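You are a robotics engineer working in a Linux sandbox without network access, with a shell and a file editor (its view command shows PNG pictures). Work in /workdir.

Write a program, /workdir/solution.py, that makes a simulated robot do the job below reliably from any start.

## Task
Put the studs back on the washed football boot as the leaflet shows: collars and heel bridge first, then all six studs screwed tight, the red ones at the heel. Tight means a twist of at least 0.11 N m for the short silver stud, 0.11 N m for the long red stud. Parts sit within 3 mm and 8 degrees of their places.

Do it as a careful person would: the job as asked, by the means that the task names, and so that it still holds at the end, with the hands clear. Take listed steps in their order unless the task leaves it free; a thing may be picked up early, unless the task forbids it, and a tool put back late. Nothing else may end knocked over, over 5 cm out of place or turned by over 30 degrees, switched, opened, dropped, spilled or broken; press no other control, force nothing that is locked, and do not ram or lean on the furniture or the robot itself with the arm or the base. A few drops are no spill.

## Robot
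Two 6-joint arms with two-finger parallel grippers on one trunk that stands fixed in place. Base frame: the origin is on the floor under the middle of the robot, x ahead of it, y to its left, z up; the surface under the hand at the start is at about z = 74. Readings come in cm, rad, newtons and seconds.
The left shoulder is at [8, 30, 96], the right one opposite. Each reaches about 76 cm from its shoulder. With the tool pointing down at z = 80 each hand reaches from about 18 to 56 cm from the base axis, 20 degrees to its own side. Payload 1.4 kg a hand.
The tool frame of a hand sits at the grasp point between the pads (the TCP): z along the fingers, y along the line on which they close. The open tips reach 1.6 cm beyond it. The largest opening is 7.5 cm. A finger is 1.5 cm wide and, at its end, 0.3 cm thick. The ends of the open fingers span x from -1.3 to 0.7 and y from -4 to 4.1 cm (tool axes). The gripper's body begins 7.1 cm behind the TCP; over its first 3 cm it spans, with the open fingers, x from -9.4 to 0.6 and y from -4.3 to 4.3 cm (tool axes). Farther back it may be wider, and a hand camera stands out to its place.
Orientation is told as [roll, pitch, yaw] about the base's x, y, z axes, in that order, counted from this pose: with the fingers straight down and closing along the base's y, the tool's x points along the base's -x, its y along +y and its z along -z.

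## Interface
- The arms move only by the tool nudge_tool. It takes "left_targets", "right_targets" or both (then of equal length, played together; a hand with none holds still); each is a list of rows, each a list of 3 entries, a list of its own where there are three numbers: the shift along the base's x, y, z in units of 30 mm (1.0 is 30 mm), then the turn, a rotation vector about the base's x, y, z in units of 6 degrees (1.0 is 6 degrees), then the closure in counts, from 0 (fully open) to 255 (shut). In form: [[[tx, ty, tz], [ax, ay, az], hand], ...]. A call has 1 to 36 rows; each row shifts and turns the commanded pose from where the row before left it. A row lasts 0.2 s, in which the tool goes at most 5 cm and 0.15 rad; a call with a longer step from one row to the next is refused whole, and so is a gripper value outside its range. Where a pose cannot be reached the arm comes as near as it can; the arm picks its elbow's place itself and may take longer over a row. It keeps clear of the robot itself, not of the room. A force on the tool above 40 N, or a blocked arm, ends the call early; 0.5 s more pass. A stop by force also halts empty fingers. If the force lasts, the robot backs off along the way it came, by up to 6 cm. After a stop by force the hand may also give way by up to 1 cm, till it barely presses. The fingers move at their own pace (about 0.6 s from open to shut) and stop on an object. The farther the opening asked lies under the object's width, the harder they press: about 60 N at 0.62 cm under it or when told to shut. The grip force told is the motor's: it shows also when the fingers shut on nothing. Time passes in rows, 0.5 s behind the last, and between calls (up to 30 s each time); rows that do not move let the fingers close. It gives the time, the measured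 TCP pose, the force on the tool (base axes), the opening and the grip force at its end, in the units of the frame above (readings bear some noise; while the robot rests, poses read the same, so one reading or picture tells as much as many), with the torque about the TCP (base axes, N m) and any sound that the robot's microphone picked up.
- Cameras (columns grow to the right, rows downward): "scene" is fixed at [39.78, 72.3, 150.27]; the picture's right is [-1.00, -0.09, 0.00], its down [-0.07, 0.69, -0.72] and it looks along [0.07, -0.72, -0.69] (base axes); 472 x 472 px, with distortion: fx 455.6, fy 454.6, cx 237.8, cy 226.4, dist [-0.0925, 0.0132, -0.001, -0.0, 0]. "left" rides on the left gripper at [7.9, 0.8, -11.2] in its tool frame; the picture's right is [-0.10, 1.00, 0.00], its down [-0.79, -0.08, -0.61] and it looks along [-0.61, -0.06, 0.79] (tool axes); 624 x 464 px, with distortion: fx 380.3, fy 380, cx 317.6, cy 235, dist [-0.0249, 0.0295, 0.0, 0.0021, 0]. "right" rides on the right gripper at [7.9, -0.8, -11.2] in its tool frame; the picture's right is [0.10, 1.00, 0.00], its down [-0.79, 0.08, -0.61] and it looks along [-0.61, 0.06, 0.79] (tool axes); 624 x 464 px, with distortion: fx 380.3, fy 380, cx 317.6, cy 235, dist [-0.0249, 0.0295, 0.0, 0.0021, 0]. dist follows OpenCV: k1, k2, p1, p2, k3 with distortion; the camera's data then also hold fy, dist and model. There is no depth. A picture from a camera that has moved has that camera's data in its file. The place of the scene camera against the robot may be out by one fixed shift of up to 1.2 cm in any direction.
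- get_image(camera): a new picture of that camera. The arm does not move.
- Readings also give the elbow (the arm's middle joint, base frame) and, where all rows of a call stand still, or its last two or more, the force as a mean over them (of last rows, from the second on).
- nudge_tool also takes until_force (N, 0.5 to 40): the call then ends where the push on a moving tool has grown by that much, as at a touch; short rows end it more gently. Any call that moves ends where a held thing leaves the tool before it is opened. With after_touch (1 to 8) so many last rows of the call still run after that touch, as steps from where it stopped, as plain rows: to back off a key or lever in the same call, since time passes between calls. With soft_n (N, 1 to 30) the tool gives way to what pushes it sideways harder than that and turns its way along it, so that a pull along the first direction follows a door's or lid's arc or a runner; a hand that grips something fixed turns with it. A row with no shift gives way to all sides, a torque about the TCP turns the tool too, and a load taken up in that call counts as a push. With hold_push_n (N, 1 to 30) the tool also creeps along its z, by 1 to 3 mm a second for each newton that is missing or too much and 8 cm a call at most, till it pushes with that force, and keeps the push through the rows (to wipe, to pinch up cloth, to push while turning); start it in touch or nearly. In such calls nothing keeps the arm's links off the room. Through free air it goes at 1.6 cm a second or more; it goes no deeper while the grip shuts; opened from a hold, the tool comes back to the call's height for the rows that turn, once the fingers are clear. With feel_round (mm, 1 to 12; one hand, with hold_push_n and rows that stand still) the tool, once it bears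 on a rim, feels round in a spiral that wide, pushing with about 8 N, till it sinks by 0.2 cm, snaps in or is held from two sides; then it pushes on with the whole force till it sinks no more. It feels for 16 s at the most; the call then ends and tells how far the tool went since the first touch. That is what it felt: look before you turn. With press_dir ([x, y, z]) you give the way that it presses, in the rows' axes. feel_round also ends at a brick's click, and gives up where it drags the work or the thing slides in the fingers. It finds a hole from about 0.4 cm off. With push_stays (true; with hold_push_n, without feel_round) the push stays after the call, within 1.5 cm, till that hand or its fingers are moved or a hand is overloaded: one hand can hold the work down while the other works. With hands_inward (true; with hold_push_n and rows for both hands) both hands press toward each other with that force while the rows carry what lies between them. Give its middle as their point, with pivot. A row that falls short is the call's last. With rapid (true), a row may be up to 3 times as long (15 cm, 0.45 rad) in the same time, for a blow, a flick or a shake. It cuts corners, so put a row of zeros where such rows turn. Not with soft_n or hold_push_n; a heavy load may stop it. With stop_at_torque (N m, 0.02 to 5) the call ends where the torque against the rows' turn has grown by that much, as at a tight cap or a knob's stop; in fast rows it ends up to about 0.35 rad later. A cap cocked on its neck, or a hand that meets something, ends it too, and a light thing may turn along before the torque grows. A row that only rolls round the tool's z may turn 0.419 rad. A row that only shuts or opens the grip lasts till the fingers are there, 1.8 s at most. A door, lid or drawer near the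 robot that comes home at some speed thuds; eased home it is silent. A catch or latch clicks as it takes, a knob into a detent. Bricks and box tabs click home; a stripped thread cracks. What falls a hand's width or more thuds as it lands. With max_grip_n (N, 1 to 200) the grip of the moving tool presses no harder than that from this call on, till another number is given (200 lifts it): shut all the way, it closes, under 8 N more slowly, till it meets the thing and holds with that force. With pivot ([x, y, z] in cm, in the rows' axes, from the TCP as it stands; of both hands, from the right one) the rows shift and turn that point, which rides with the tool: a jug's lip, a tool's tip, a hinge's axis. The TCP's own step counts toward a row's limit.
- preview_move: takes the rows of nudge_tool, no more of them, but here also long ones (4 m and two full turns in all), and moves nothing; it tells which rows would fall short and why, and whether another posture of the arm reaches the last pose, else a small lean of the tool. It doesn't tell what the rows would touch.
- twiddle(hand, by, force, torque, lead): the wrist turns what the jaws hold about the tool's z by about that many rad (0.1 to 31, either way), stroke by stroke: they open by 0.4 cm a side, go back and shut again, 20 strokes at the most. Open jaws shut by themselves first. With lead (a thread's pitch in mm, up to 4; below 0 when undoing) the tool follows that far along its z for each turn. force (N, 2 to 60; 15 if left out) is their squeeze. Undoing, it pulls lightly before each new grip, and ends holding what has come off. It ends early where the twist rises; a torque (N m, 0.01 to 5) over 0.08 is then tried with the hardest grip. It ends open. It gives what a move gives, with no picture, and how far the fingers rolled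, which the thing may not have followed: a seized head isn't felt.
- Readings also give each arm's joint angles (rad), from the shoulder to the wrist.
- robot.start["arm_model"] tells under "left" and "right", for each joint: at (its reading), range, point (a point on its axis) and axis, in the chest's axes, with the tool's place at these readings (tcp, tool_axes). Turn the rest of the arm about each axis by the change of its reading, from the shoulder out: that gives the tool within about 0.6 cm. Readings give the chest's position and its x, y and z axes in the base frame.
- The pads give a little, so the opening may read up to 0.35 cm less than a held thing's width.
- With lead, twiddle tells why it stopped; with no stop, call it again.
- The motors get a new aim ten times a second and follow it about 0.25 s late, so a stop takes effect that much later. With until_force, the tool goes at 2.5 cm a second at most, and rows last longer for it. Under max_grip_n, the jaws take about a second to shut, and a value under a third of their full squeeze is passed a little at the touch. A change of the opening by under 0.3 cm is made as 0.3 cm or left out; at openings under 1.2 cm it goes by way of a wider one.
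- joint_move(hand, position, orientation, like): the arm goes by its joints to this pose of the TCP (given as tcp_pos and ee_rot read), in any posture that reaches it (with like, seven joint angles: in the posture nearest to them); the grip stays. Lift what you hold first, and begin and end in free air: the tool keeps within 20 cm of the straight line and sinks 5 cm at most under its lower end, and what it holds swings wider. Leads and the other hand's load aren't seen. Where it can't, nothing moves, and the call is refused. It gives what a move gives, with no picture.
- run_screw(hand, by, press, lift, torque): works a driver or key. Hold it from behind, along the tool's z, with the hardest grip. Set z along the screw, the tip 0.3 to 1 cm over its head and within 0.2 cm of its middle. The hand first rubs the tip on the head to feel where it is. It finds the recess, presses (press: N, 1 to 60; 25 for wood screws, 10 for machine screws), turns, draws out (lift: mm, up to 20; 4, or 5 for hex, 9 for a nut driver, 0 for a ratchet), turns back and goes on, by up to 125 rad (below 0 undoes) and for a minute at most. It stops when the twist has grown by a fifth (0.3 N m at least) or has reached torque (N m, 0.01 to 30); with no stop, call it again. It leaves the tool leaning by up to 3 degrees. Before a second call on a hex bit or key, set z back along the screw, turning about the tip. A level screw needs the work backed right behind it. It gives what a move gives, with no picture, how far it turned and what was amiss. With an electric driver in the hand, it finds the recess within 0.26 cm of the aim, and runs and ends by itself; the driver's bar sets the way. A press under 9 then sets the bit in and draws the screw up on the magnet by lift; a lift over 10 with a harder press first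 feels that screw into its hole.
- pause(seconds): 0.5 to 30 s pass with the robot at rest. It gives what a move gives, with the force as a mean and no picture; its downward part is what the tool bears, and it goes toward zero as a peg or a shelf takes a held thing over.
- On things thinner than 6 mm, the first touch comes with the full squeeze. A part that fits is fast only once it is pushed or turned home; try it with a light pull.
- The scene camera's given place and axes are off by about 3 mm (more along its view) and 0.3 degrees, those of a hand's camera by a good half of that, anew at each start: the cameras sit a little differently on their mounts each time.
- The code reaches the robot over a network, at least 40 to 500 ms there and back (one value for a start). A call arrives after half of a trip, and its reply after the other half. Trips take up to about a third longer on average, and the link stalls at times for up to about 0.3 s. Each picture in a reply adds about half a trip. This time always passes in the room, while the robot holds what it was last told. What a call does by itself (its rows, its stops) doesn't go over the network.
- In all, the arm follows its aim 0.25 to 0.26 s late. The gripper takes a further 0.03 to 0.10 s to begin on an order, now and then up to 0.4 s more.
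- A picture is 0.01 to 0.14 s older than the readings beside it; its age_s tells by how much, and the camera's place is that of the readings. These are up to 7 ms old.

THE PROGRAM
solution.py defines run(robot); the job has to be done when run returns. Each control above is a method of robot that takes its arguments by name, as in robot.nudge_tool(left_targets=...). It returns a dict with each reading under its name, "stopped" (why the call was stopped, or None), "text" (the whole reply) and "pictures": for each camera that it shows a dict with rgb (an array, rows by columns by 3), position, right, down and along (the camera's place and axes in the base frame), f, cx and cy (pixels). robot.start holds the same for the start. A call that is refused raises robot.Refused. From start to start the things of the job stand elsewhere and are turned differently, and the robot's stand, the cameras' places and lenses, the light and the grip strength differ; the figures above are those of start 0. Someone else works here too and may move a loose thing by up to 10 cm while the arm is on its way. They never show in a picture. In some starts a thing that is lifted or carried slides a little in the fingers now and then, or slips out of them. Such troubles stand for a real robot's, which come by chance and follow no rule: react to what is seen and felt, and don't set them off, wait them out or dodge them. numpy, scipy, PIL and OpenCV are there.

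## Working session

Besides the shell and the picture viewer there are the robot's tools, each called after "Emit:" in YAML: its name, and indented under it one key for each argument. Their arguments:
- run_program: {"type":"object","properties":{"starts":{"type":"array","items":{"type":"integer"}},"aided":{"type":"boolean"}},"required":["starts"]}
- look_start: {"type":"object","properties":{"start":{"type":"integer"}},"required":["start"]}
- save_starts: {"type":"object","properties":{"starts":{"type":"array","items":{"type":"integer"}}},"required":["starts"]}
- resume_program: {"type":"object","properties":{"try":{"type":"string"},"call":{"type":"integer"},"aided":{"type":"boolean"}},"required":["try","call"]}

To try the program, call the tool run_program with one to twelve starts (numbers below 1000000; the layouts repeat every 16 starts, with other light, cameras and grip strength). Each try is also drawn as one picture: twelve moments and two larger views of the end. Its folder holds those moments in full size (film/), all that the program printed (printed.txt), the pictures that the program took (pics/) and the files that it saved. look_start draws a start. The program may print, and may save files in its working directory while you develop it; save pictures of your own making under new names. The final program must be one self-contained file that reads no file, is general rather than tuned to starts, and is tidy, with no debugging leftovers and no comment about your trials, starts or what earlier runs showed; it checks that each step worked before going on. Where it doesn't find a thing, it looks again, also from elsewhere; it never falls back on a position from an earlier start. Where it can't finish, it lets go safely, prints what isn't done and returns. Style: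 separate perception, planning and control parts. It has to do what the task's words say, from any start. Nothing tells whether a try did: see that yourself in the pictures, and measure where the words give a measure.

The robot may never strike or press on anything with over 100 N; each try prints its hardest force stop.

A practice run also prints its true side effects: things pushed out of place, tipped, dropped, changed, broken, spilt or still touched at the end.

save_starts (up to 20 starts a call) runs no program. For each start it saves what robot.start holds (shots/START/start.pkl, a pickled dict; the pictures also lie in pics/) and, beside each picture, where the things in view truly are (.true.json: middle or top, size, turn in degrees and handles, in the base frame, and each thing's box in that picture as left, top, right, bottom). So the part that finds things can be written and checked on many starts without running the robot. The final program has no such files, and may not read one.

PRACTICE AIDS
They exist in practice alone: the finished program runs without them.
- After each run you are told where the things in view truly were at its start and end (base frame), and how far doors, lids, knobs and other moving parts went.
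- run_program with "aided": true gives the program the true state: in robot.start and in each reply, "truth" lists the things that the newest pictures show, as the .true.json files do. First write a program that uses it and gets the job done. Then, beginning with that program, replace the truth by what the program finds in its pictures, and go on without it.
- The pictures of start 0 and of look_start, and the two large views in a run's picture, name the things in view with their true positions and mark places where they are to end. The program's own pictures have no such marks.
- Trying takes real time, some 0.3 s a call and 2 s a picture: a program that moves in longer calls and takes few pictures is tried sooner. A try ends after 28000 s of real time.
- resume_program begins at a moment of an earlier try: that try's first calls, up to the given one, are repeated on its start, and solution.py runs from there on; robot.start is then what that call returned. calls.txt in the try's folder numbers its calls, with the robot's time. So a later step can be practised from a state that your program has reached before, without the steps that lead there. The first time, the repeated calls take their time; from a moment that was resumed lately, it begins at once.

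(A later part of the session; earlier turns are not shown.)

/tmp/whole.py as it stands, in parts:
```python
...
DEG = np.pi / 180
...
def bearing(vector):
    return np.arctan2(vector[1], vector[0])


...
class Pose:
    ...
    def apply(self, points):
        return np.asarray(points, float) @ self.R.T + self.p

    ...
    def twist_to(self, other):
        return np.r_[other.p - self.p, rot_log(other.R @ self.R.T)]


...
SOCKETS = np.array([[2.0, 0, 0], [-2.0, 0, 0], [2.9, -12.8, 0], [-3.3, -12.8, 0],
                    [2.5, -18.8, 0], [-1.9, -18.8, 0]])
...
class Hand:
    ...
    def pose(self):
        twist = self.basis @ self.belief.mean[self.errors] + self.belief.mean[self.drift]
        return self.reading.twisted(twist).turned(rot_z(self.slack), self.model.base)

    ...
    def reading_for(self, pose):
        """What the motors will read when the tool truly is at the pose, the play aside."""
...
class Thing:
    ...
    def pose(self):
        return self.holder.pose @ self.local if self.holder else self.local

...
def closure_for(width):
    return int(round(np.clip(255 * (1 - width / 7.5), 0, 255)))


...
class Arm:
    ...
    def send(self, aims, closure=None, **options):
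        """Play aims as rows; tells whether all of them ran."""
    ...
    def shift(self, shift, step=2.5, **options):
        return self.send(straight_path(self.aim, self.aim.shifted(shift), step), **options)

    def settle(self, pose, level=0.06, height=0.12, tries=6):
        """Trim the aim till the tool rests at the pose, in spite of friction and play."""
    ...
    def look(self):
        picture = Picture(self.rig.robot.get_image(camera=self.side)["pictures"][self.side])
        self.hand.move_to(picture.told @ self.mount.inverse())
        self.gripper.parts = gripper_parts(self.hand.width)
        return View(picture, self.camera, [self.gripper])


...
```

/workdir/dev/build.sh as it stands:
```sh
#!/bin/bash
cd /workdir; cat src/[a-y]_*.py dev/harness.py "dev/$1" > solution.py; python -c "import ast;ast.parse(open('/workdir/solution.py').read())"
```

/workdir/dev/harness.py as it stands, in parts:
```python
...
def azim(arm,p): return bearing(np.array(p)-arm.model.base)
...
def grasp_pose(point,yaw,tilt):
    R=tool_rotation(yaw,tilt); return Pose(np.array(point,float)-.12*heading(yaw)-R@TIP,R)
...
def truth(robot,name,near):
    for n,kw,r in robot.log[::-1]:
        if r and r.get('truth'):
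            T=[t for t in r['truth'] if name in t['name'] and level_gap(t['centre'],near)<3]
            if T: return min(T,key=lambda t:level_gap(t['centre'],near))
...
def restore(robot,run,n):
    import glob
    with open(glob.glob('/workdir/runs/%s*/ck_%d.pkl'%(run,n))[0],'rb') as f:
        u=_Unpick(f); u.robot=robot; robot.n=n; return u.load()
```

```bash
cd /workdir/runs; cat $(ls -d */ | tail -1)printed.txt | grep -v CHECK| sed 's/r p \[[^]]*\]//' | cut -c1-220
```

```text
76 start [46.7, -1.0, 90.8] y31.0 t0 col 11.0 tip [0.02 0.07 1.77]  lag [ 0.14 -0.02  0.64] [ 0.49 -0.54  0.05] F [ 1.9 -0.1  3.8] T [-0.08 -0.02 -0.03] w 1.32 14.2 
    ['taken']
77 turn [46.7, -1.0, 90.8] y11.0 t0 col 11.0 tip [0.08 0.03 1.86]  lag [-0.01  0.1   0.56] [ 0.87 -0.24  0.35] F [7.3 3.2 3.9] T [-0.02  0.1   0.1 ] w 1.32 14.0 
78 turn [46.7, -1.0, 90.8] y-9.0 t0 col 11.0 tip [ 0.19 -0.07  1.78]  lag [0.11 0.01 0.48] [ 0.69 -0.31  0.26] F [-4.4 -2.3 -0.5] T [ 0.05 -0.11  0.1 ] w 1.32 14.4 
79 turn [46.7, -1.0, 90.8] y-29.0 t0 col 11.0 tip [0.08 0.05 1.75]  lag [-0.01  0.14  0.44] [ 0.56 -0.49  0.37] F [-3.7 -4.1  0. ] T [ 0.04 -0.04  0.11] w 1.32 14.3 
80 turn [46.7, -1.0, 90.8] y-49.0 t0 col 11.0 tip [0.14 0.03 1.75]  lag [0.04 0.12 0.44] [ 0.55 -0.7   0.5 ] F [-6.1 -5.8 -1.6] T [ 0.06 -0.06  0.09] w 1.32 14.3 
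81 turn [46.6, -1.0, 90.8] y-69.0 t0 col 11.0 tip [ 0.14 -0.03  1.77]  lag [0.04 0.07 0.46] [ 0.41 -0.75  0.38] F [-3.  -4.3 -0.3] T [0.06 0.05 0.06] w 1.32 14.5 
82 turn [46.7, -1.0, 90.8] y-89.0 t0 col 11.0 tip [ 0.13 -0.02  1.76]  lag [0.04 0.08 0.46] [ 0.35 -0.47  0.24] F [-6.4 -8.6 -2.1] T [0.06 0.01 0.08] w 1.32 13.9 
83 open [46.7, -1.0, 90.8] y-89.0 t0 col 11.0 tip [ 0.12 -0.03  1.8 ]  lag [0.07 0.02 0.5 ] [ 0.35 -0.47  0.24] F [0.4 0.5 1.1] T [-0.01  0.    0.  ] w 2.4 0.1 
84 back [46.7, -1.0, 90.8] y-89.0 t0 col 11.0 tip [-0.19  0.1   2.06]  lag [-0.11 -0.02  0.11] [0.08 0.02 0.06] F [-8.6 -3.3 -2. ] T [-0.05 -0.07 -0.05] w 2.4 0.0 
85  see [1.   0.8  0.83 0.92] jump [array([-0.01, -0.  , -0.01]), array([ 0.01, -0.03,  0.01])]
88 set [46.7, -1.0, 90.8] y-89.0 t0 col 11.0 tip [-0.   -0.01  1.56]  lag [-0.06  0.03 -0.02] [ 0.02 -0.05  0.17] F [-1.7 -0.8  0.1] T [-0.02  0.03 -0.03] w 2.4 0.1 
89 grip [46.7, -1.0, 90.8] y-89.0 t0 col 11.0 tip [0.02 0.02 1.6 ]  lag [-0.04  0.07  0.02] [ 0.07 -0.04  0.17] F [-0.6  0.1 -0.2] T [-0.05  0.01 -0.02] w 1.32 15.6 
90 half [46.7, -1.0, 90.8] y-149.0 t0 col 11.0 tip [ 0.03 -0.04  1.54]  lag [-0.05  0.07 -0.1 ] [0.21 0.29 0.24] F [3.9 1.  0.1] T [0.04 0.01 0.07] w 1.32 15.2 
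91 TURN 0 [46.7, -1.0, 90.8] y151.0 t0 col 11.0 tip [ 0.11 -0.09  1.54]  lag [ 0.03  0.01 -0.12] [0.39 0.28 0.23] F [-7.8 -8.5 -3.1] T [ 0.07 -0.07  0.08] w 1.32 15.7 
92 open [46.6, -1.0, 90.8] y151.0 t0 col 11.0 tip [ 0.06 -0.05  1.62]  lag [-0.03  0.06 -0.03] [ 0.27 -0.05 -0.02] F [-0.3 -0.2  0.8] T [0.05 0.02 0.04] w 2.4 0.0 
93 back [46.6, -1.0, 90.8] y151.0 t0 col 11.0 tip [-0.17  0.19  2.01]  lag [-0.09  0.08  0.08] [ 0.18 -0.12 -0.25] F [ 5.   2.4 -0.4] T [ 0.02 -0.07 -0.04] w 2.4 0.1 
94 set [46.6, -1.0, 90.8] y151.0 t0 col 11.0 tip [0.03 0.03 1.7 ]  lag [-0.07  0.11  0.16] [ 0.16 -0.37  0.09] F [-2.  -0.1 -0.8] T [-0.04 -0.01 -0.05] w 2.4 0.0 
95 grip [46.6, -1.0, 90.8] y151.0 t0 col 11.0 tip [ 0.02 -0.03  1.52]  lag [-0.07  0.05 -0.03] [0.08 0.12 0.31] F [-3.3  0.1 -0.5] T [ 0.01 -0.01 -0.04] w 1.32 15.6 
96 half [46.6, -1.0, 90.8] y90.0 t0 col 11.0 tip [-0.02 -0.07  1.48]  lag [-0.1   0.04 -0.15] [0.12 0.29 0.16] F [ 0.2 -0.6 -2.2] T [-0.06  0.    0.08] w 1.32 16.0 
97 TURN 1 [46.7, -1.0, 90.7] y30.0 t0 col 11.0 tip [0.   0.03 1.55]  lag [-0.06  0.13 -0.07] [0.35 0.55 0.26] F [5.4 6.7 1.5] T [-0.08  0.13  0.05] w 1.32 15.7 
98 open [46.6, -1.0, 90.7] y30.0 t0 col 11.0 tip [-0.01  0.01  1.42]  lag [-0.07  0.12 -0.2 ] [0.22 0.48 0.13] F [ 1.   0.7 -0.2] T [0.06 0.06 0.04] w 2.4 0.1 
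99 back [46.6, -1.0, 90.7] y30.0 t0 col 11.0 tip [-0.15  0.13  1.94]  lag [-0.08  0.02  0.04] [ 0.01 -0.14 -0.3 ] F [-5.  -1.1 -0.1] T [-0.02 -0.07 -0.04] w 2.4 0.0 
100 set [46.6, -1.0, 90.7] y30.0 t0 col 11.0 tip [-0.01  0.1   1.7 ]  lag [-0.1   0.12  0.15] [-0.09 -0.34  0.1 ] F [-2.4 -0.4 -0.3] T [-0.02  0.02 -0.02] w 2.4 0.1 
101 grip [46.6, -1.0, 90.7] y30.0 t0 col 11.0 tip [-0.02  0.08  1.6 ]  lag [-0.1   0.1   0.04] [0.06 0.03 0.1 ] F [-0.2  1.5  1. ] T [-0.01  0.07 -0.02] w 1.32 15.6 
102 half [46.7, -1.0, 90.7] y-29.0 t0 col 11.0 tip [ 0.07 -0.03  1.58]  lag [-0.02  0.08 -0.02] [ 0.4  -0.14  0.16] F [1.9 1.3 1.5] T [-0.05  0.08  0.07] w 1.32 15.8 
103 TURN 2 [46.6, -1.0, 90.7] y-89.0 t0 col 11.0 tip [0.02 0.05 1.67]  lag [-0.06  0.15  0.06] [0.36 0.09 0.28] F [6.3 9.  2.8] T [0.   0.16 0.08] w 1.32 15.7 
104 open [46.6, -1.0, 90.7] y-89.0 t0 col 11.0 tip [-0.05  0.01  1.65]  lag [-0.07  0.05  0.05] [ 0.25  0.34 -0.02] F [-1.6 -2.  -1.1] T [0.02 0.05 0.03] w 2.4 0.0 
105 back [46.6, -1.0, 90.7] y-89.0 t0 col 11.0 tip [-0.12  0.17  2.05]  lag [-0.05  0.06  0.18] [-0.03 -0.32 -0.15] F [-8.7 -2.3 -1.3] T [ 0.   -0.04 -0.13] w 2.4 0.1 
108 set [46.6, -1.0, 90.7] y-89.0 t0 col 11.0 tip [-0.01 -0.04  1.53]  lag [-0.06 -0.01  0.1 ] [-0.15 -0.12 -0.21] F [-2.2  0.5 -0.7] T [-0.02  0.01 -0.03] w 2.4 0.1 
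109 grip [46.7, -1.0, 90.7] y-89.0 t0 col 11.0 tip [0.02 0.04 1.52]  lag [-0.04  0.08  0.08] [-0.1   0.02  0.18] F [ 1.5 -0.3  0.8] T [-0.06 -0.04  0.  ] w 1.32 14.4 
110 half [46.6, -1.0, 90.7] y-149.0 t0 col 11.0 tip [ 0.   -0.03  1.51]  lag [-0.07  0.08 -0.07] [0.19 0.34 0.23] F [2.4 1.2 1. ] T [0.01 0.06 0.09] w 1.32 14.6 
111 TURN 3 [46.6, -1.0, 90.7] y151.0 t0 col 11.0 tip [-0.    0.05  1.49]  lag [-0.07  0.15 -0.08] [0.42 0.32 0.24] F [-5.  -5.8 -3. ] T [0.03 0.01 0.03] w 1.32 15.4 
112 open [46.6, -1.0, 90.7] y151.0 t0 col 11.0 tip [ 0.04 -0.07  1.32]  lag [-0.03  0.03 -0.25] [0.12 0.08 0.15] F [ 1.6  1.9 -0.5] T [0.02 0.04 0.02] w 2.4 0.0 
113 back [46.6, -1.0, 90.7] y151.0 t0 col 11.0 tip [-0.14  0.23  1.95]  lag [-0.06  0.11  0.09] [ 0.3  -0.08  0.02] F [6.  2.8 0.2] T [-0.03  0.03 -0.05] w 2.4 0.0 
114  see [1.   0.88 0.78 1.   1.   0.78] jump [array([-0.03, -0.02,  0.02]), array([-0.01, -0.04,  0.04])]
116 set [46.6, -1.0, 90.7] y151.0 t0 col 11.0 tip [-0.04  0.01  1.4 ]  lag [-0.03  0.14  0.2 ] [ 0.01 -0.06  0.05] F [-0.9  0.2 -0.3] T [-0.02  0.02 -0.01] w 2.4 0.2 
117 grip [46.6, -1.0, 90.7] y151.0 t0 col 11.0 tip [-0.    0.01  1.26]  lag [0.03 0.1  0.06] [ 0.02 -0.24  0.14] F [ 0.1  0.4 -0.1] T [-0.07  0.03 -0.05] w 1.32 14.4 
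118 half [46.7, -1.0, 90.7] y91.0 t0 col 11.0 tip [ 0.05 -0.08  1.25]  lag [-0.03  0.02 -0.29] [0.03 0.42 0.27] F [3.  2.2 0.5] T [-0.01 -0.01  0.08] w 1.32 15.5 
119 TURN 4 [46.6, -1.0, 90.7] y30.0 t0 col 11.0 tip [-0.01  0.05  1.26]  lag [-0.08  0.15 -0.29] [0.47 0.49 0.22] F [-3.1 -5.  -1.9] T [0.05 0.   0.03] w 1.32 15.1 
120 open [46.7, -1.0, 90.7] y30.0 t0 col 11.0 tip [-0.02  0.05  1.28]  lag [-0.06  0.11 -0.27] [0.47 0.49 0.28] F [ 1.3 -0.7 -0.5] T [0.07 0.07 0.03] w 2.4 0.1 
121 back [46.7, -1.0, 90.7] y30.0 t0 col 11.0 tip [-0.12  0.18  1.95]  lag [-0.04  0.06  0.13] [ 0.06 -0.31  0.07] F [-0.4 -0.1  0.3] T [-0.07  0.01 -0.06] w 2.4 0.0 
122 set [46.7, -1.0, 90.7] y30.0 t0 col 11.0 tip [ 0.03 -0.02  1.61]  lag [-0.02  0.04  0.21] [ 0.02 -0.24  0.09] F [-3.6 -1.1 -0.2] T [-0.03 -0.01 -0.02] w 2.4 0.0 
123 grip [46.7, -1.0, 90.7] y30.0 t0 col 11.0 tip [ 0.02 -0.    1.31]  lag [-0.03  0.06 -0.09] [0.   0.07 0.1 ] F [-2.2  0.   0.5] T [ 0.01 -0.04 -0.01] w 1.32 16.2 
124 half [46.6, -1.0, 90.6] y-29.0 t0 col 11.0 tip [-0.01 -0.04  1.33]  lag [-0.08  0.07 -0.19] [0.04 0.34 0.22] F [ 0.6 -0.5 -1. ] T [-0.04  0.04  0.1 ] w 1.32 15.7 
125 TURN 5 [46.6, -1.0, 90.6] y-89.0 t0 col 11.0 tip [-0.    0.04  1.32]  lag [-0.07  0.14 -0.21] [0.3  0.69 0.18] F [-3.1 -5.4 -2.2] T [0.08 0.03 0.05] w 1.32 16.3 
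126 open [46.6, -1.0, 90.6] y-89.0 t0 col 11.0 tip [0.   0.05 1.34]  lag [-0.06  0.14 -0.19] [0.3  0.69 0.18] F [0.5 0.1 0.7] T [ 0.07  0.04 -0.01] w 2.4 0.0 
127 back [46.6, -1.0, 90.6] y-89.0 t0 col 11.0 tip [-0.1   0.21  1.92]  lag [-0.02  0.09  0.12] [ 0.05 -0.09 -0.03] F [-9.5 -3.1 -1.3] T [-0.03 -0.03 -0.02] w 2.4 0.0 
128 set [46.6, -1.0, 90.6] y-89.0 t0 col 11.0 tip [0.09 0.01 1.62]  lag [0.06 0.1  0.24] [ 0.08 -0.22  0.02] F [-4.6 -1.3  0.2] T [-0.04  0.   -0.05] w 2.4 0.1 
129 grip [46.6, -1.0, 90.6] y-89.0 t0 col 11.0 tip [-0.01 -0.03  1.41]  lag [-0.08  0.12  0.03] [-0.05  0.09  0.21] F [-0.2  0.4 -0.1] T [ 0.02  0.08 -0.04] w 1.32 15.5 
130 half [46.6, -1.0, 90.6] y-149.0 t0 col 11.0 tip [-0.04 -0.03  1.42]  lag [-0.11  0.08 -0.08] [-0.03  0.29  0.32] F [5.4 3.1 1.2] T [-0.07  0.13  0.06] w 1.32 15.0 
131 TURN 6 [46.7, -1.0, 90.6] y150.0 t0 col 11.0 tip [-0.03  0.02  1.41]  lag [-0.1   0.12 -0.09] [ 0.44  0.49 -0.15] F [-5.2 -7.3 -3.3] T [ 0.06 -0.03  0.04] w 1.32 14.9 
132 open [46.6, -1.0, 90.6] y150.0 t0 col 11.0 tip [-0.04  0.03  1.3 ]  lag [-0.11  0.13 -0.2 ] [ 0.44  0.49 -0.04] F [ 0.9  0.6 -0.9] T [0.07 0.07 0.  ] w 2.4 0.0 
133 back [46.6, -1.0, 90.6] y150.0 t0 col 11.0 tip [-0.22  0.2   1.92]  lag [-0.13  0.08  0.15] [ 0.16  0.01 -0.19] F [-9.8 -3.4 -1.9] T [ 0.   -0.07 -0.1 ] w 2.4 0.1 
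135 set [46.6, -1.0, 90.6] y150.0 t0 col 11.0 tip [0.02 0.02 1.4 ]  lag [-0.06  0.18  0.23] [ 0.33 -0.16 -0.07] F [6.7 3.  1.2] T [0.   0.   0.04] w 2.4 0.0 
136 grip [46.6, -1.0, 90.6] y150.0 t0 col 11.0 tip [-0.01 -0.01  1.23]  lag [-0.05  0.1   0.06] [ 0.19  0.14 -0.05] F [-1.9 -0.5  0.7] T [ 0.01  0.05 -0.03] w 1.32 16.0 
137 half [46.6, -1.0, 90.6] y90.0 t0 col 11.0 tip [-0.07 -0.04  1.26]  lag [-0.14  0.07 -0.21] [-0.17  0.34  0.25] F [4.5 1.2 1. ] T [-0.03  0.12  0.08] w 1.32 15.6 
138 TURN 7 [46.7, -1.0, 90.6] y30.0 t0 col 11.0 tip [-0.06  0.04  1.25]  lag [-0.13  0.14 -0.23] [0.44 0.5  0.19] F [-6.7 -8.4 -3.1] T [ 0.05 -0.02  0.04] w 1.32 15.4 
139 open [46.7, -1.0, 90.6] y30.0 t0 col 11.0 tip [-0.11  0.05  1.2 ]  lag [-0.18  0.14 -0.28] [0.4  0.52 0.33] F [-5.  -7.4 -2.1] T [0.11 0.02 0.01] w 2.4 0.2 
140 back [46.7, -1.0, 90.6] y30.0 t0 col 11.0 tip [-0.19  0.2   1.86]  lag [-0.11  0.08  0.11] [ 0.29 -0.26  0.06] F [-8.6 -2.9 -3.4] T [-0.01 -0.01 -0.05] w 2.4 0.1 
141  see [1.   0.88 0.78 0.78 1.  ] jump [array([-0.02, -0.02,  0.01]), array([-0.01, -0.04,  0.01])]
142 set [46.7, -1.0, 90.6] y30.0 t0 col 11.0 tip [-0.    0.12  1.47]  lag [-0.04  0.1   0.11] [ 0.08 -0.02 -0.09] F [-9.1 -3.9 -2. ] T [-0.01 -0.07 -0.02] w 2.4 0.1 
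143 grip [46.7, -1.0, 90.6] y30.0 t0 col 11.0 tip [-0.02  0.08  1.4 ]  lag [-0.06  0.05  0.04] [ 0.08 -0.07  0.1 ] F [ 0.  -0.6 -0.2] T [-0.02 -0.01 -0.06] w 1.32 15.3 
144 half [46.6, -1.0, 90.6] y-29.0 t0 col 11.0 tip [0.04 0.02 1.38]  lag [-0.05  0.12 -0.06] [0.1  0.19 0.35] F [ 0.4 -0.3  0.8] T [0.01 0.07 0.04] w 1.32 15.4 
145 TURN 8 [46.6, -1.0, 90.6] y-89.0 t0 col 11.0 tip [ 0.08 -0.02  1.44]  lag [-0.    0.08 -0.01] [0.47 0.18 0.1 ] F [ 3.4  3.3 -0.5] T [-0.04  0.    0.02] w 1.32 14.9 
146 open [46.7, -1.0, 90.6] y-89.0 t0 col 11.0 tip [0.03 0.02 1.52]  lag [-0.04  0.12  0.07] [0.3  0.33 0.2 ] F [-0.7 -1.2  0.1] T [0.08 0.01 0.06] w 2.4 0.0 
147 back [46.7, -1.0, 90.6] y-89.0 t0 col 11.0 tip [-0.15  0.17  1.83]  lag [-0.07  0.05  0.1 ] [ 0.17 -0.28 -0.07] F [-5.4 -1.3 -1.6] T [ 0.01 -0.04 -0.03] w 2.4 0.0 
148 set [46.7, -1.0, 90.6] y-89.0 t0 col 11.0 tip [-0.04  0.07  1.44]  lag [-0.11  0.12  0.12] [ 0.12 -0.19 -0.07] F [-6.  -2.2 -1.7] T [ 0.01 -0.07  0.  ] w 2.4 0.1 
149 grip [46.7, -1.0, 90.6] y-89.0 t0 col 11.0 tip [-0.    0.05  1.36]  lag [-0.07  0.1   0.04] [0.11 0.08 0.14] F [-1.6 -1.4 -0.8] T [ 0.   -0.02 -0.02] w 1.32 15.4 
150 half [46.6, -1.0, 90.5] y-150.0 t0 col 11.0 tip [ 0.01 -0.03  1.32]  lag [-0.06  0.08 -0.1 ] [0.03 0.26 0.02] F [1.1 1.5 0.3] T [-0.09  0.06  0.06] w 1.32 15.3 
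151 TURN 9 [46.6, -1.0, 90.5] y150.0 t0 col 11.0 tip [0.01 0.03 1.37]  lag [-0.07  0.13 -0.06] [0.39 0.29 0.23] F [-5.1 -6.5 -2.4] T [0.02 0.03 0.05] w 1.32 15.4 
152 open [46.6, -1.0, 90.5] y150.0 t0 col 11.0 tip [0.05 0.01 1.41]  lag [-0.03  0.11 -0.02] [ 0.37 -0.03 -0.06] F [-1.4 -1.4 -0.9] T [ 0.04  0.02 -0.02] w 2.4 0.0 
153 back [46.6, -1.0, 90.5] y150.0 t0 col 11.0 tip [-0.09  0.26  1.8 ]  lag [-0.01  0.14  0.1 ] [ 0.11 -0.19  0.01] F [-8.7 -3.4 -1.7] T [ 0.01 -0.07  0.  ] w 2.4 0.0 
155 set [46.6, -1.0, 90.5] y150.0 t0 col 11.0 tip [ 0.05 -0.02  1.5 ]  lag [-0.03  0.14  0.38] [ 0.16 -0.47  0.16] F [-0.2  0.3  1.8] T [ 0.02 -0.01 -0.04] w 2.4 0.1 
156 grip [46.7, -1.0, 90.5] y150.0 t0 col 11.0 tip [-0.   -0.01  1.2 ]  lag [-0.05  0.1   0.08] [ 0.15 -0.16 -0.05] F [ 1.1 -0.2  0.2] T [-0.02 -0.06 -0.04] w 1.32 15.5 
157 half [46.6, -1.0, 90.5] y91.0 t0 col 11.0 tip [-0.03 -0.02  1.22]  lag [-0.1   0.09 -0.18] [-0.18  0.19  0.41] F [ 3.4  2.3 -0.9] T [-0.01  0.01  0.12] w 1.32 14.8 
158 TURN 10 [46.6, -1.0, 90.5] y31.0 t0 col 10.0 tip [-0.05  0.08  1.22]  lag [-0.12  0.18 -0.18] [0.34 0.57 0.25] F [-6.8 -9.5 -3.4] T [ 0.09 -0.04  0.03] w 1.32 15.3 
159 open [46.7, -1.0, 90.5] y31.0 t0 col 11.0 tip [-0.05  0.08  1.27]  lag [-0.09  0.14 -0.13] [0.34 0.57 0.25] F [0.9 1.7 0.2] T [0.05 0.06 0.01] w 2.4 0.1 
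160 back [46.7, -1.0, 90.5] y31.0 t0 col 11.0 tip [-0.27  0.22  1.83]  lag [-0.19  0.1   0.15] [ 0.16 -0.05 -0.29] F [-5.8 -2.7 -0.2] T [ 0.02 -0.03 -0.05] w 2.4 0.1 
161 set [46.7, -1.0, 90.5] y31.0 t0 col 11.0 tip [ 0.03 -0.    1.43]  lag [-0.17  0.1   0.21] [ 0.12 -0.21  0.01] F [-2.7 -1.1  0.2] T [-0.05 -0.04 -0.03] w 2.4 0.0 
162 grip [46.7, -1.0, 90.5] y30.0 t0 col 11.0 tip [-0.02  0.01  1.27]  lag [-0.21  0.11  0.05] [0.1  0.19 0.04] F [-1.7  0.1  0.5] T [ 0.05 -0.04  0.05] w 1.32 15.5 
163 half [46.6, -1.0, 90.5] y-29.0 t0 col 11.0 tip [-0.03 -0.03  1.26]  lag [-0.1   0.09 -0.11] [-0.24  0.29  0.18] F [-2.7 -2.8 -2.1] T [0.02 0.   0.1 ] w 1.32 15.8 
164 TURN 11 [46.6, -1.0, 90.5] y-89.0 t0 col 11.0 tip [ 0.01 -0.    1.26]  lag [-0.07  0.1  -0.12] [0.31 0.33 0.04] F [-6.3 -9.1 -3. ] T [0.1  0.   0.08] w 1.32 15.6 
165 open [46.6, -1.0, 90.5] y-89.0 t0 col 11.0 tip [-0.02 -0.01  1.2 ]  lag [-0.1   0.1  -0.18] [0.11 0.11 0.08] F [0.5 1.4 0.3] T [0.07 0.05 0.  ] w 2.4 0.1 
166 back [46.6, -1.0, 90.5] y-89.0 t0 col 11.0 tip [-0.23  0.23  1.73]  lag [-0.15  0.11  0.08] [ 0.16 -0.19 -0.34] F [-5.6 -1.5 -1.5] T [ 0.02 -0.04 -0.02] w 2.4 0.2 
167  see [1.   0.84 0.72 0.92 0.75 1.  ] jump [array([-0.04, -0.04,  0.04]), array([-0.02, -0.04,  0.06])]
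169 set [46.6, -1.0, 90.5] y-89.0 t0 col 11.0 tip [ 0.06 -0.03  1.3 ]  lag [-0.01  0.17  0.14] [-0.11 -0.18  0.04] F [3.9 1.1 1.6] T [-0.03  0.08 -0.02] w 2.4 0.0 
170 grip [46.7, -1.0, 90.5] y-89.0 t0 col 10.0 tip [-0.04  0.    1.24]  lag [-0.11  0.19  0.07] [ 0.23 -0.03  0.15] F [3.  1.8 1. ] T [-0.07 -0.01  0.02] w 1.32 15.9 
171 half [46.6, -1.0, 90.5] y-149.0 t0 col 8.0 tip [-0.02 -0.04  1.15]  lag [-0.1   0.05 -0.19] [-0.18  0.32  0.16] F [-3.3 -4.3 -1.3] T [ 0.12 -0.02  0.12] w 1.32 15.6 
172 TURN 12 [46.7, -1.0, 90.4] y150.0 t0 col 4.0 tip [-0.02  0.03  1.21]  lag [-0.09  0.13 -0.13] [0.16 0.48 0.06] F [-6.2 -7.4 -1.9] T [0.03 0.04 0.04] w 1.32 15.5 
173 open [46.6, -1.0, 90.4] y150.0 t0 col 4.0 tip [0.05 0.07 1.24]  lag [-0.01  0.14 -0.1 ] [0.18 0.33 0.08] F [ 0.6 -0.5  0.7] T [ 0.09  0.02 -0.02] w 2.4 0.1 
174 back [46.6, -1.0, 90.4] y150.0 t0 col 4.0 tip [-0.15  0.22  1.79]  lag [-0.07  0.1   0.16] [ 0.14 -0.02 -0.12] F [ 0.2  1.6 -0.3] T [-0.05 -0.05 -0.03] w 2.4 0.1 
176 set [46.6, -1.0, 90.4] y150.0 t0 col 4.0 tip [0.03 0.01 1.28]  lag [-0.06  0.2   0.32] [ 0.29 -0.24  0.05] F [4.9 1.5 2.7] T [-0.04  0.03  0.04] w 2.4 0.0 
177 grip [46.7, -1.0, 90.4] y150.0 t0 col 3.0 tip [0.   0.02 1.24]  lag [-0.11  0.24  0.28] [ 0.28 -0.07  0.08] F [1.  0.2 1.7] T [-0.03  0.    0.01] w 1.32 15.4 
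178 half [46.6, -1.0, 90.4] y90.0 t0 col 3.0 tip [ 0.03 -0.03  1.21]  lag [-0.05  0.08 -0.11] [0.02 0.21 0.21] F [ 0.  -0.3 -1.9] T [-0.13  0.09  0.06] w 1.32 16.0 
179 TURN 13 [46.6, -1.0, 90.4] y30.0 t0 col 2.0 tip [0.03 0.01 1.22]  lag [-0.05  0.11 -0.1 ] [0.29 0.02 0.15] F [-2.8 -5.7 -2.2] T [0.08 0.07 0.09] w 1.32 15.7 
180 open [46.6, -1.0, 90.4] y30.0 t0 col 2.0 tip [0.08 0.07 1.36]  lag [0.03 0.12 0.04] [ 0.37 -0.02  0.23] F [-1.9 -1.4 -0.1] T [0.06 0.   0.03] w 2.4 0.0 
181 back [46.6, -1.0, 90.4] y30.0 t0 col 2.0 tip [-0.2   0.36  1.78]  lag [-0.12  0.25  0.18] [-0.14 -0.18 -0.34] F [5.4 2.  1.1] T [-0.02  0.05  0.01] w 2.4 0.1 
183 set [46.6, -1.0, 90.4] y30.0 t0 col 2.0 tip [ 0.05 -0.1   1.19]  lag [0.05 0.07 0.22] [ 0.39 -0.42  0.11] F [5.1 1.4 1.7] T [-0.03  0.01  0.01] w 2.4 0.1 
184 grip [46.7, -1.0, 90.4] y30.0 t0 col 2.0 tip [0.04 0.01 1.22]  lag [0.05 0.18 0.25] [ 0.38 -0.24 -0.04] F [0.4 0.  1.2] T [ 0.02 -0.02  0.01] w 1.32 15.1 
185 half [46.7, -1.0, 90.4] y-29.0 t0 col 2.0 tip [0.05 0.   1.21]  lag [-0.03  0.11 -0.1 ] [ 0.21 -0.08  0.44] F [ 1.3 -0.2  0.3] T [ 0.   -0.02  0.08] w 1.32 15.3 
186 TURN 14 [46.7, -1.0, 90.4] y-89.0 t0 col 2.0 tip [0.05 0.02 1.22]  lag [-0.03  0.12 -0.08] [0.29 0.02 0.27] F [-5.7 -8.4 -2.3] T [ 0.08 -0.03  0.09] w 1.32 15.0 
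187 open [46.6, -1.0, 90.4] y-89.0 t0 col 2.0 tip [0.06 0.01 1.3 ]  lag [-0.02  0.12  0.  ] [0.1  0.11 0.07] F [-1.6 -2.1 -1.2] T [ 0.08 -0.03 -0.02] w 2.4 0.0 
188 back [46.6, -1.0, 90.4] y-89.0 t0 col 2.0 tip [-0.25  0.24  1.76]  lag [-0.17  0.13  0.18] [ 0.26  0.02 -0.2 ] F [-4.8 -1.9 -2.1] T [-0.01 -0.07 -0.01] w 2.4 0.1 
189 set [46.6, -1.0, 90.4] y-89.0 t0 col 2.0 tip [0.09 0.04 1.33]  lag [-0.09  0.16  0.24] [ 0.1  -0.11 -0.32] F [-1.3 -0.2  0.9] T [-0.01  0.03 -0.01] w 2.4 0.0 
190 grip [46.6, -1.0, 90.4] y-89.0 t0 col 2.0 tip [0.02 0.07 1.18]  lag [-0.16  0.2   0.08] [0.15 0.03 0.13] F [-0.9 -0.1 -0.1] T [-0.03  0.05  0.  ] w 1.32 16.2 
191 half [46.6, -1.0, 90.4] y-149.0 t0 col 0.0 tip [0.05 0.   1.16]  lag [-0.03  0.12 -0.11] [ 0.   -0.08  0.17] F [0.7 0.4 0.5] T [-0.01  0.07  0.08] w 1.32 15.9 
192 TURN 15 [46.7, -1.0, 90.4] y150.0 t0 col -2.0 tip [0.06 0.04 1.23]  lag [-0.01  0.14 -0.04] [0.23 0.37 0.07] F [-4.3 -6.3 -2.6] T [0.05 0.01 0.04] w 1.32 15.4 
193 open [46.7, -1.0, 90.4] y150.0 t0 col -2.0 tip [0.1  0.04 1.28]  lag [0.02 0.15 0.01] [0.1  0.11 0.13] F [ 1.   1.3 -0.3] T [0.03 0.06 0.02] w 2.4 0.1 
194 back [46.7, -1.0, 90.4] y150.0 t0 col -2.0 tip [-0.19  0.32  1.71]  lag [-0.11  0.21  0.16] [-0.08 -0.08 -0.04] F [-4.5 -1.8 -1.5] T [-0.01 -0.03 -0.04] w 2.4 0.2 
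195  see [1.   0.84 0.72 1.   0.75] jump [array([-0.06, -0.01, -0.  ]), array([-0.05, -0.02,  0.01])]
197 set [46.7, -1.0, 90.4] y150.0 t0 col -2.0 tip [-0.03 -0.05  1.12]  lag [-0.04  0.18  0.27] [-0.21 -0.23 -0.07] F [4.  1.6 1.4] T [-0.05  0.05 -0.07] w 2.4 0.0 
198 grip [46.6, -1.0, 90.4] y150.0 t0 col 0.0 tip [-0.08 -0.02  1.17]  lag [0. 0. 0.] [0. 0. 0.] F [-1.1 -0.4 -1.3] T [-0.02  0.03 -0.03] w 1.32 11.6 stopped in row 1 (right hand): the held thing left the tool; the comma
    ['stopped in row 1 (right hand): the held thing left the tool; the commanded pose is now the measured one']
199 half [46.7, -1.0, 90.4] y91.0 t0 col -4.0 tip [-0.03 -0.12  1.17]  lag [-0.11 -0.02 -0.09] [-0.14  0.41  0.42] F [-4.2 -4.1 -0.7] T [-0.02 -0.05  0.12] w 1.32 11.7 
200 TURN 16 [46.7, -1.0, 90.3] y32.0 t0 col -4.0 tip [-0.01 -0.02  1.23]  lag [-0.08  0.07 -0.03] [0.34 0.32 0.58] F [-4.2 -6.5 -1.7] T [0.06 0.04 0.07] w 1.32 11.6 
201 open [46.6, -1.0, 90.3] y32.0 t0 col -4.0 tip [-0.01 -0.01  1.26]  lag [-0.05  0.03  0.  ] [0.29 0.41 0.51] F [-0.4 -0.8 -0.3] T [0.   0.06 0.06] w 2.43 0.1 
202 back [46.6, -1.0, 90.3] y32.0 t0 col -4.0 tip [-0.1   0.11  1.72]  lag [-0.02 -0.01  0.17] [ 0.38 -0.33 -0.09] F [-6.  -2.1 -1.6] T [-0.02 -0.05 -0.07] w 2.43 0.0 
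203 set [46.6, -1.0, 90.3] y32.0 t0 col -4.0 tip [-0.04  0.02  1.33]  lag [-0.07  0.01  0.25] [ 0.09 -0.12 -0.02] F [2.  0.1 0.8] T [ 0.    0.08 -0.01] w 2.43 0.0 
204 grip [46.7, -1.0, 90.3] y32.0 t0 col -4.0 tip [-0.01  0.04  1.33]  lag [-0.04  0.02  0.25] [ 0.21 -0.21  0.03] F [-2.  -0.8 -0.3] T [-0.04 -0.09  0.04] w 1.32 15.7 
205 half [46.7, -1.0, 90.3] y17.0 t0 col -4.0 tip [ 0.18 -0.01  1.31]  lag [0.09 0.09 0.05] [ 0.44 -0.2   0.14] F [-0.5 -0.7  0.9] T [ 0.04 -0.04  0.02] w 1.43 14.1 
206 TURN 17 [46.6, -1.0, 90.3] y17.0 t0 col -4.0 tip [ 0.09 -0.04  1.37]  lag [0.01 0.06 0.11] [0.46 0.07 0.15] F [-1.6 -4.5 -0.6] T [0.08 0.   0.02] w 1.43 14.4 
```

```bash
cd /workdir/dev; cat > x5.py <<'E'
def main(robot):
    rig,boot,collar,block,stud=restore(robot,'010',204); R=rig.arms['right']
    seat=lambda: boot.pose.apply(SOCKETS[3]); tilt=40*DEG; az=azim(R,seat())
    def T(tag):
        t=truth(robot,'silver',seat()); h=R.hand; e=R.aim.twist_to(h.reading)
        print(robot.n,tag,'stud',t['yaw'],'tool %.1f'%(bearing(-h.pose.R[:,0])/DEG),'lagz %.2f'%(e[5]/DEG),'T',h.torque,'F',h.force,'Taxis %.3f'%(h.torque[2]+np.cross(h.pose.p-seat(),h.force)[2]/100),'w',h.width,h.grip_force)
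        txt=robot.last['text'].split('\n'); ex=[l for l in txt if not l.startswith(('left','right_','chest','time','right joints'))]
        if ex: print('   ',ex)
    def arc(a,b,h,closure,step=7,**kw):
        n=int(np.ceil(abs(b-a)/step)); hs=np.linspace(*h,n+1)
        return R.send([R.hand.reading_for(grasp_pose(seat()+[0,0,hs[k]],az+(a+(b-a)*k/n)*DEG,tilt)) for k in range(1,n+1)],closure,**kw)
    h=1.25
    for a in range(55,-35,-3): arc(a,a-3,(h,h),255); T('15N')
    for f in (25,200):
        R.send([R.aim],closure_for(2.4)); arc(-35,40,(h+.3,h+.3),closure_for(2.4))
        R.settle(grasp_pose(seat()+[0,0,h],az+40*DEG,tilt),level=.15,height=.15)
        R.send([R.aim],255,max_grip_n=f); T('grip')
        for a in range(40,-35,-3): arc(a,a-3,(h,h),255); T('%dN'%f)
    R.send([R.aim],closure_for(2.4)); R.shift([0,0,2]); R.look()
E
./build.sh x5.py
```

```text
(no output)
```

Emit:
resume_program:
  try: "010_start2"
  call: 204
  aided: true

```text
start 2: the program ran to its end; ended at 477 s after 91 calls; force stops 0; side effects: none; picture: runs/011_start2/film.png
truly, at the start (base frame, cm): yellow stud collar middle [38.8, 19.6, 74.5], turned -72.0 degrees; yellow stud collar middle [53.8, 29.1, 74.5], turned 114.0 degrees; yellow stud collar middle [43.4, 12.7, 74.5], turned 93.0 degrees; yellow stud collar middle [43.8, 31.0, 74.5], turned 57.0 degrees; white heel bridge middle [75.6, 27.8, 74.5], turned 127.0 degrees; short silver stud middle [39.5, -23.7, 76.0], turned -68.0 degrees; short silver stud middle [41.3, -27.9, 76.0], turned -51.0 degrees; short silver stud middle [43.7, -22.0, 76.0], turned -34.0 degrees; short silver stud middle [45.4, -26.2, 76.0], turned -17.0 degrees; long red stud middle [47.9, -20.3, 76.3], turned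 0.0 degrees; long red stud middle [49.6, -24.6, 76.3], turned 17.0 degrees; stud block middle [44.6, -24.1, 75.0], turned -68.0 degrees; leaflet middle [72.0, -2.7, 87.3], turned -86.0 degrees
truly, at the end (base frame, cm): yellow stud collar middle [38.8, 19.6, 74.5], turned -72.0 degrees; yellow stud collar middle [53.8, 29.1, 74.5], turned 114.0 degrees; yellow stud collar middle [43.4, 12.7, 74.5], turned 93.0 degrees; yellow stud collar middle [46.7, -0.9, 89.8], turned -7.0 degrees; white heel bridge middle [75.6, 27.8, 74.5], turned 127.0 degrees; short silver stud middle [39.5, -23.6, 76.0], turned -68.0 degrees; short silver stud middle [46.6, -1.0, 90.3], turned -17.0 degrees; short silver stud middle [43.7, -22.0, 76.0], turned -34.0 degrees; short silver stud middle [45.4, -26.2, 76.0], turned -17.0 degrees; long red stud middle [47.9, -20.3, 76.3], turned 0.0 degrees; long red stud middle [49.6, -24.6, 76.3], turned 17.0 degrees; leaflet middle [72.0, -2.7, 87.3], turned -86.0 degrees; stud block middle [44.6, -24.1, 75.0], turned -68.0 degrees
 0.04] F [7.3 3.3 2. ] Taxis 0.089 w 1.27 58.3
269 200N stud 9.0 tool 69.8 lagz 0.69 T [0.05 0.14 0.2 ] F [7.8 2.6 1.4] Taxis 0.246 w 1.27 59.3
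270 200N stud 9.0 tool 67.8 lagz 1.20 T [-0.09  0.12  0.24] F [ 1.8 -0.9  2. ] Taxis 0.254 w 1.27 59.3
271 200N stud 6.0 tool 65.2 lagz 1.64 T [-0.13  0.03  0.23] F [0.5 0.4 1.9] Taxis 0.232 w 1.27 59.0
272 200N stud 4.0 tool 62.7 lagz 1.81 T [-0.06  0.02  0.25] F [2.6 0.6 1.6] Taxis 0.265 w 1.27 58.9
273 200N stud 1.0 tool 59.8 lagz 1.85 T [-0.14  0.06  0.31] F [2.9 0.4 1.2] Taxis 0.327 w 1.27 58.7
274 200N stud -1.0 tool 57.1 lagz 2.07 T [0.1  0.02 0.44] F [-0.9 -3.   0.9] Taxis 0.445 w 1.27 59.8
275 200N stud -3.0 tool 54.4 lagz 2.26 T [0.13 0.   0.54] F [-4.8 -5.2 -0.4] Taxis 0.533 w 1.27 58.8
276 200N stud -5.0 tool 51.6 lagz 2.54 T [-0.07 -0.06  0.41] F [2.5 0.2 1.3] Taxis 0.424 w 1.27 59.1
277 200N stud -8.0 tool 48.7 lagz 2.58 T [-0.04  0.07  0.46] F [ 1.7 -1.1  2.1] Taxis 0.474 w 1.27 58.8
278 200N stud -10.0 tool 45.9 lagz 2.90 T [-0.13 -0.06  0.45] F [ 1.8 -0.4  0.8] Taxis 0.461 w 1.3 58.8
279 200N stud -13.0 tool 43.0 lagz 2.81 T [0.   0.09 0.57] F [3.8 0.5 0.5] Taxis 0.585 w 1.3 58.5
280 200N stud -14.0 tool 40.3 lagz 2.97 T [0.11 0.04 0.63] F [-0.2 -2.   1.1] Taxis 0.639 w 1.3 58.5
281 200N stud -15.0 tool 37.3 lagz 2.94 T [ 0.17 -0.09  0.57] F [-6.5 -5.1 -1.7] Taxis 0.570 w 1.32 58.7
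282 200N stud -15.0 tool 34.1 lagz 2.72 T [0.07 0.09 0.58] F [4.9 1.7 1.7] Taxis 0.590 w 1.35 59.3
283 200N stud -16.0 tool 31.0 lagz 2.66 T [-0.07 -0.07  0.41] F [-0.9 -3.  -1. ] Taxis 0.423 w 1.38 59.1
284 200N stud -16.0 tool 27.5 lagz 2.27 T [ 0.1  -0.04  0.44] F [-2.2 -4.   0.9] Taxis 0.455 w 1.38 59.2
285 200N stud -17.0 tool 24.6 lagz 2.34 T [ 0.07 -0.06  0.34] F [-1.4 -2.  -0.8] Taxis 0.347 w 1.4 59.2
286 200N stud -17.0 tool 21.1 lagz 1.90 T [-0.07 -0.09  0.33] F [-4.5 -5.2 -1. ] Taxis 0.352 w 1.43 59.1
287 200N stud -17.0 tool 17.9 lagz 1.79 T [-0.09  0.02  0.28] F [-2.1 -2.5 -0.3] Taxis 0.289 w 1.43 58.8
288 200N stud -17.0 tool 14.4 lagz 1.61 T [-0.01 -0.03  0.22] F [-0.7 -2.8  0. ] Taxis 0.235 w 1.43 59.0
289 200N stud -17.0 tool 11.4 lagz 1.60 T [0.05 0.01 0.3 ] F [-4.6 -5.  -0.1] Taxis 0.322 w 1.43 59.3
290 200N stud -17.0 tool 7.4 lagz 0.81 T [-0.15  0.04  0.12] F [ 2.2  2.6 -0.1] Taxis 0.112 w 1.43 59.8
291 200N stud -17.0 tool 4.1 lagz 0.73 T [-0.1  -0.06  0.08] F [-2.1 -3.4 -0.6] Taxis 0.096 w 1.43 58.6
292 200N stud -17.0 tool 0.7 lagz 0.38 T [-0.01 -0.05  0.13] F [1.  0.9 0.1] Taxis 0.128 w 1.4 59.3
```

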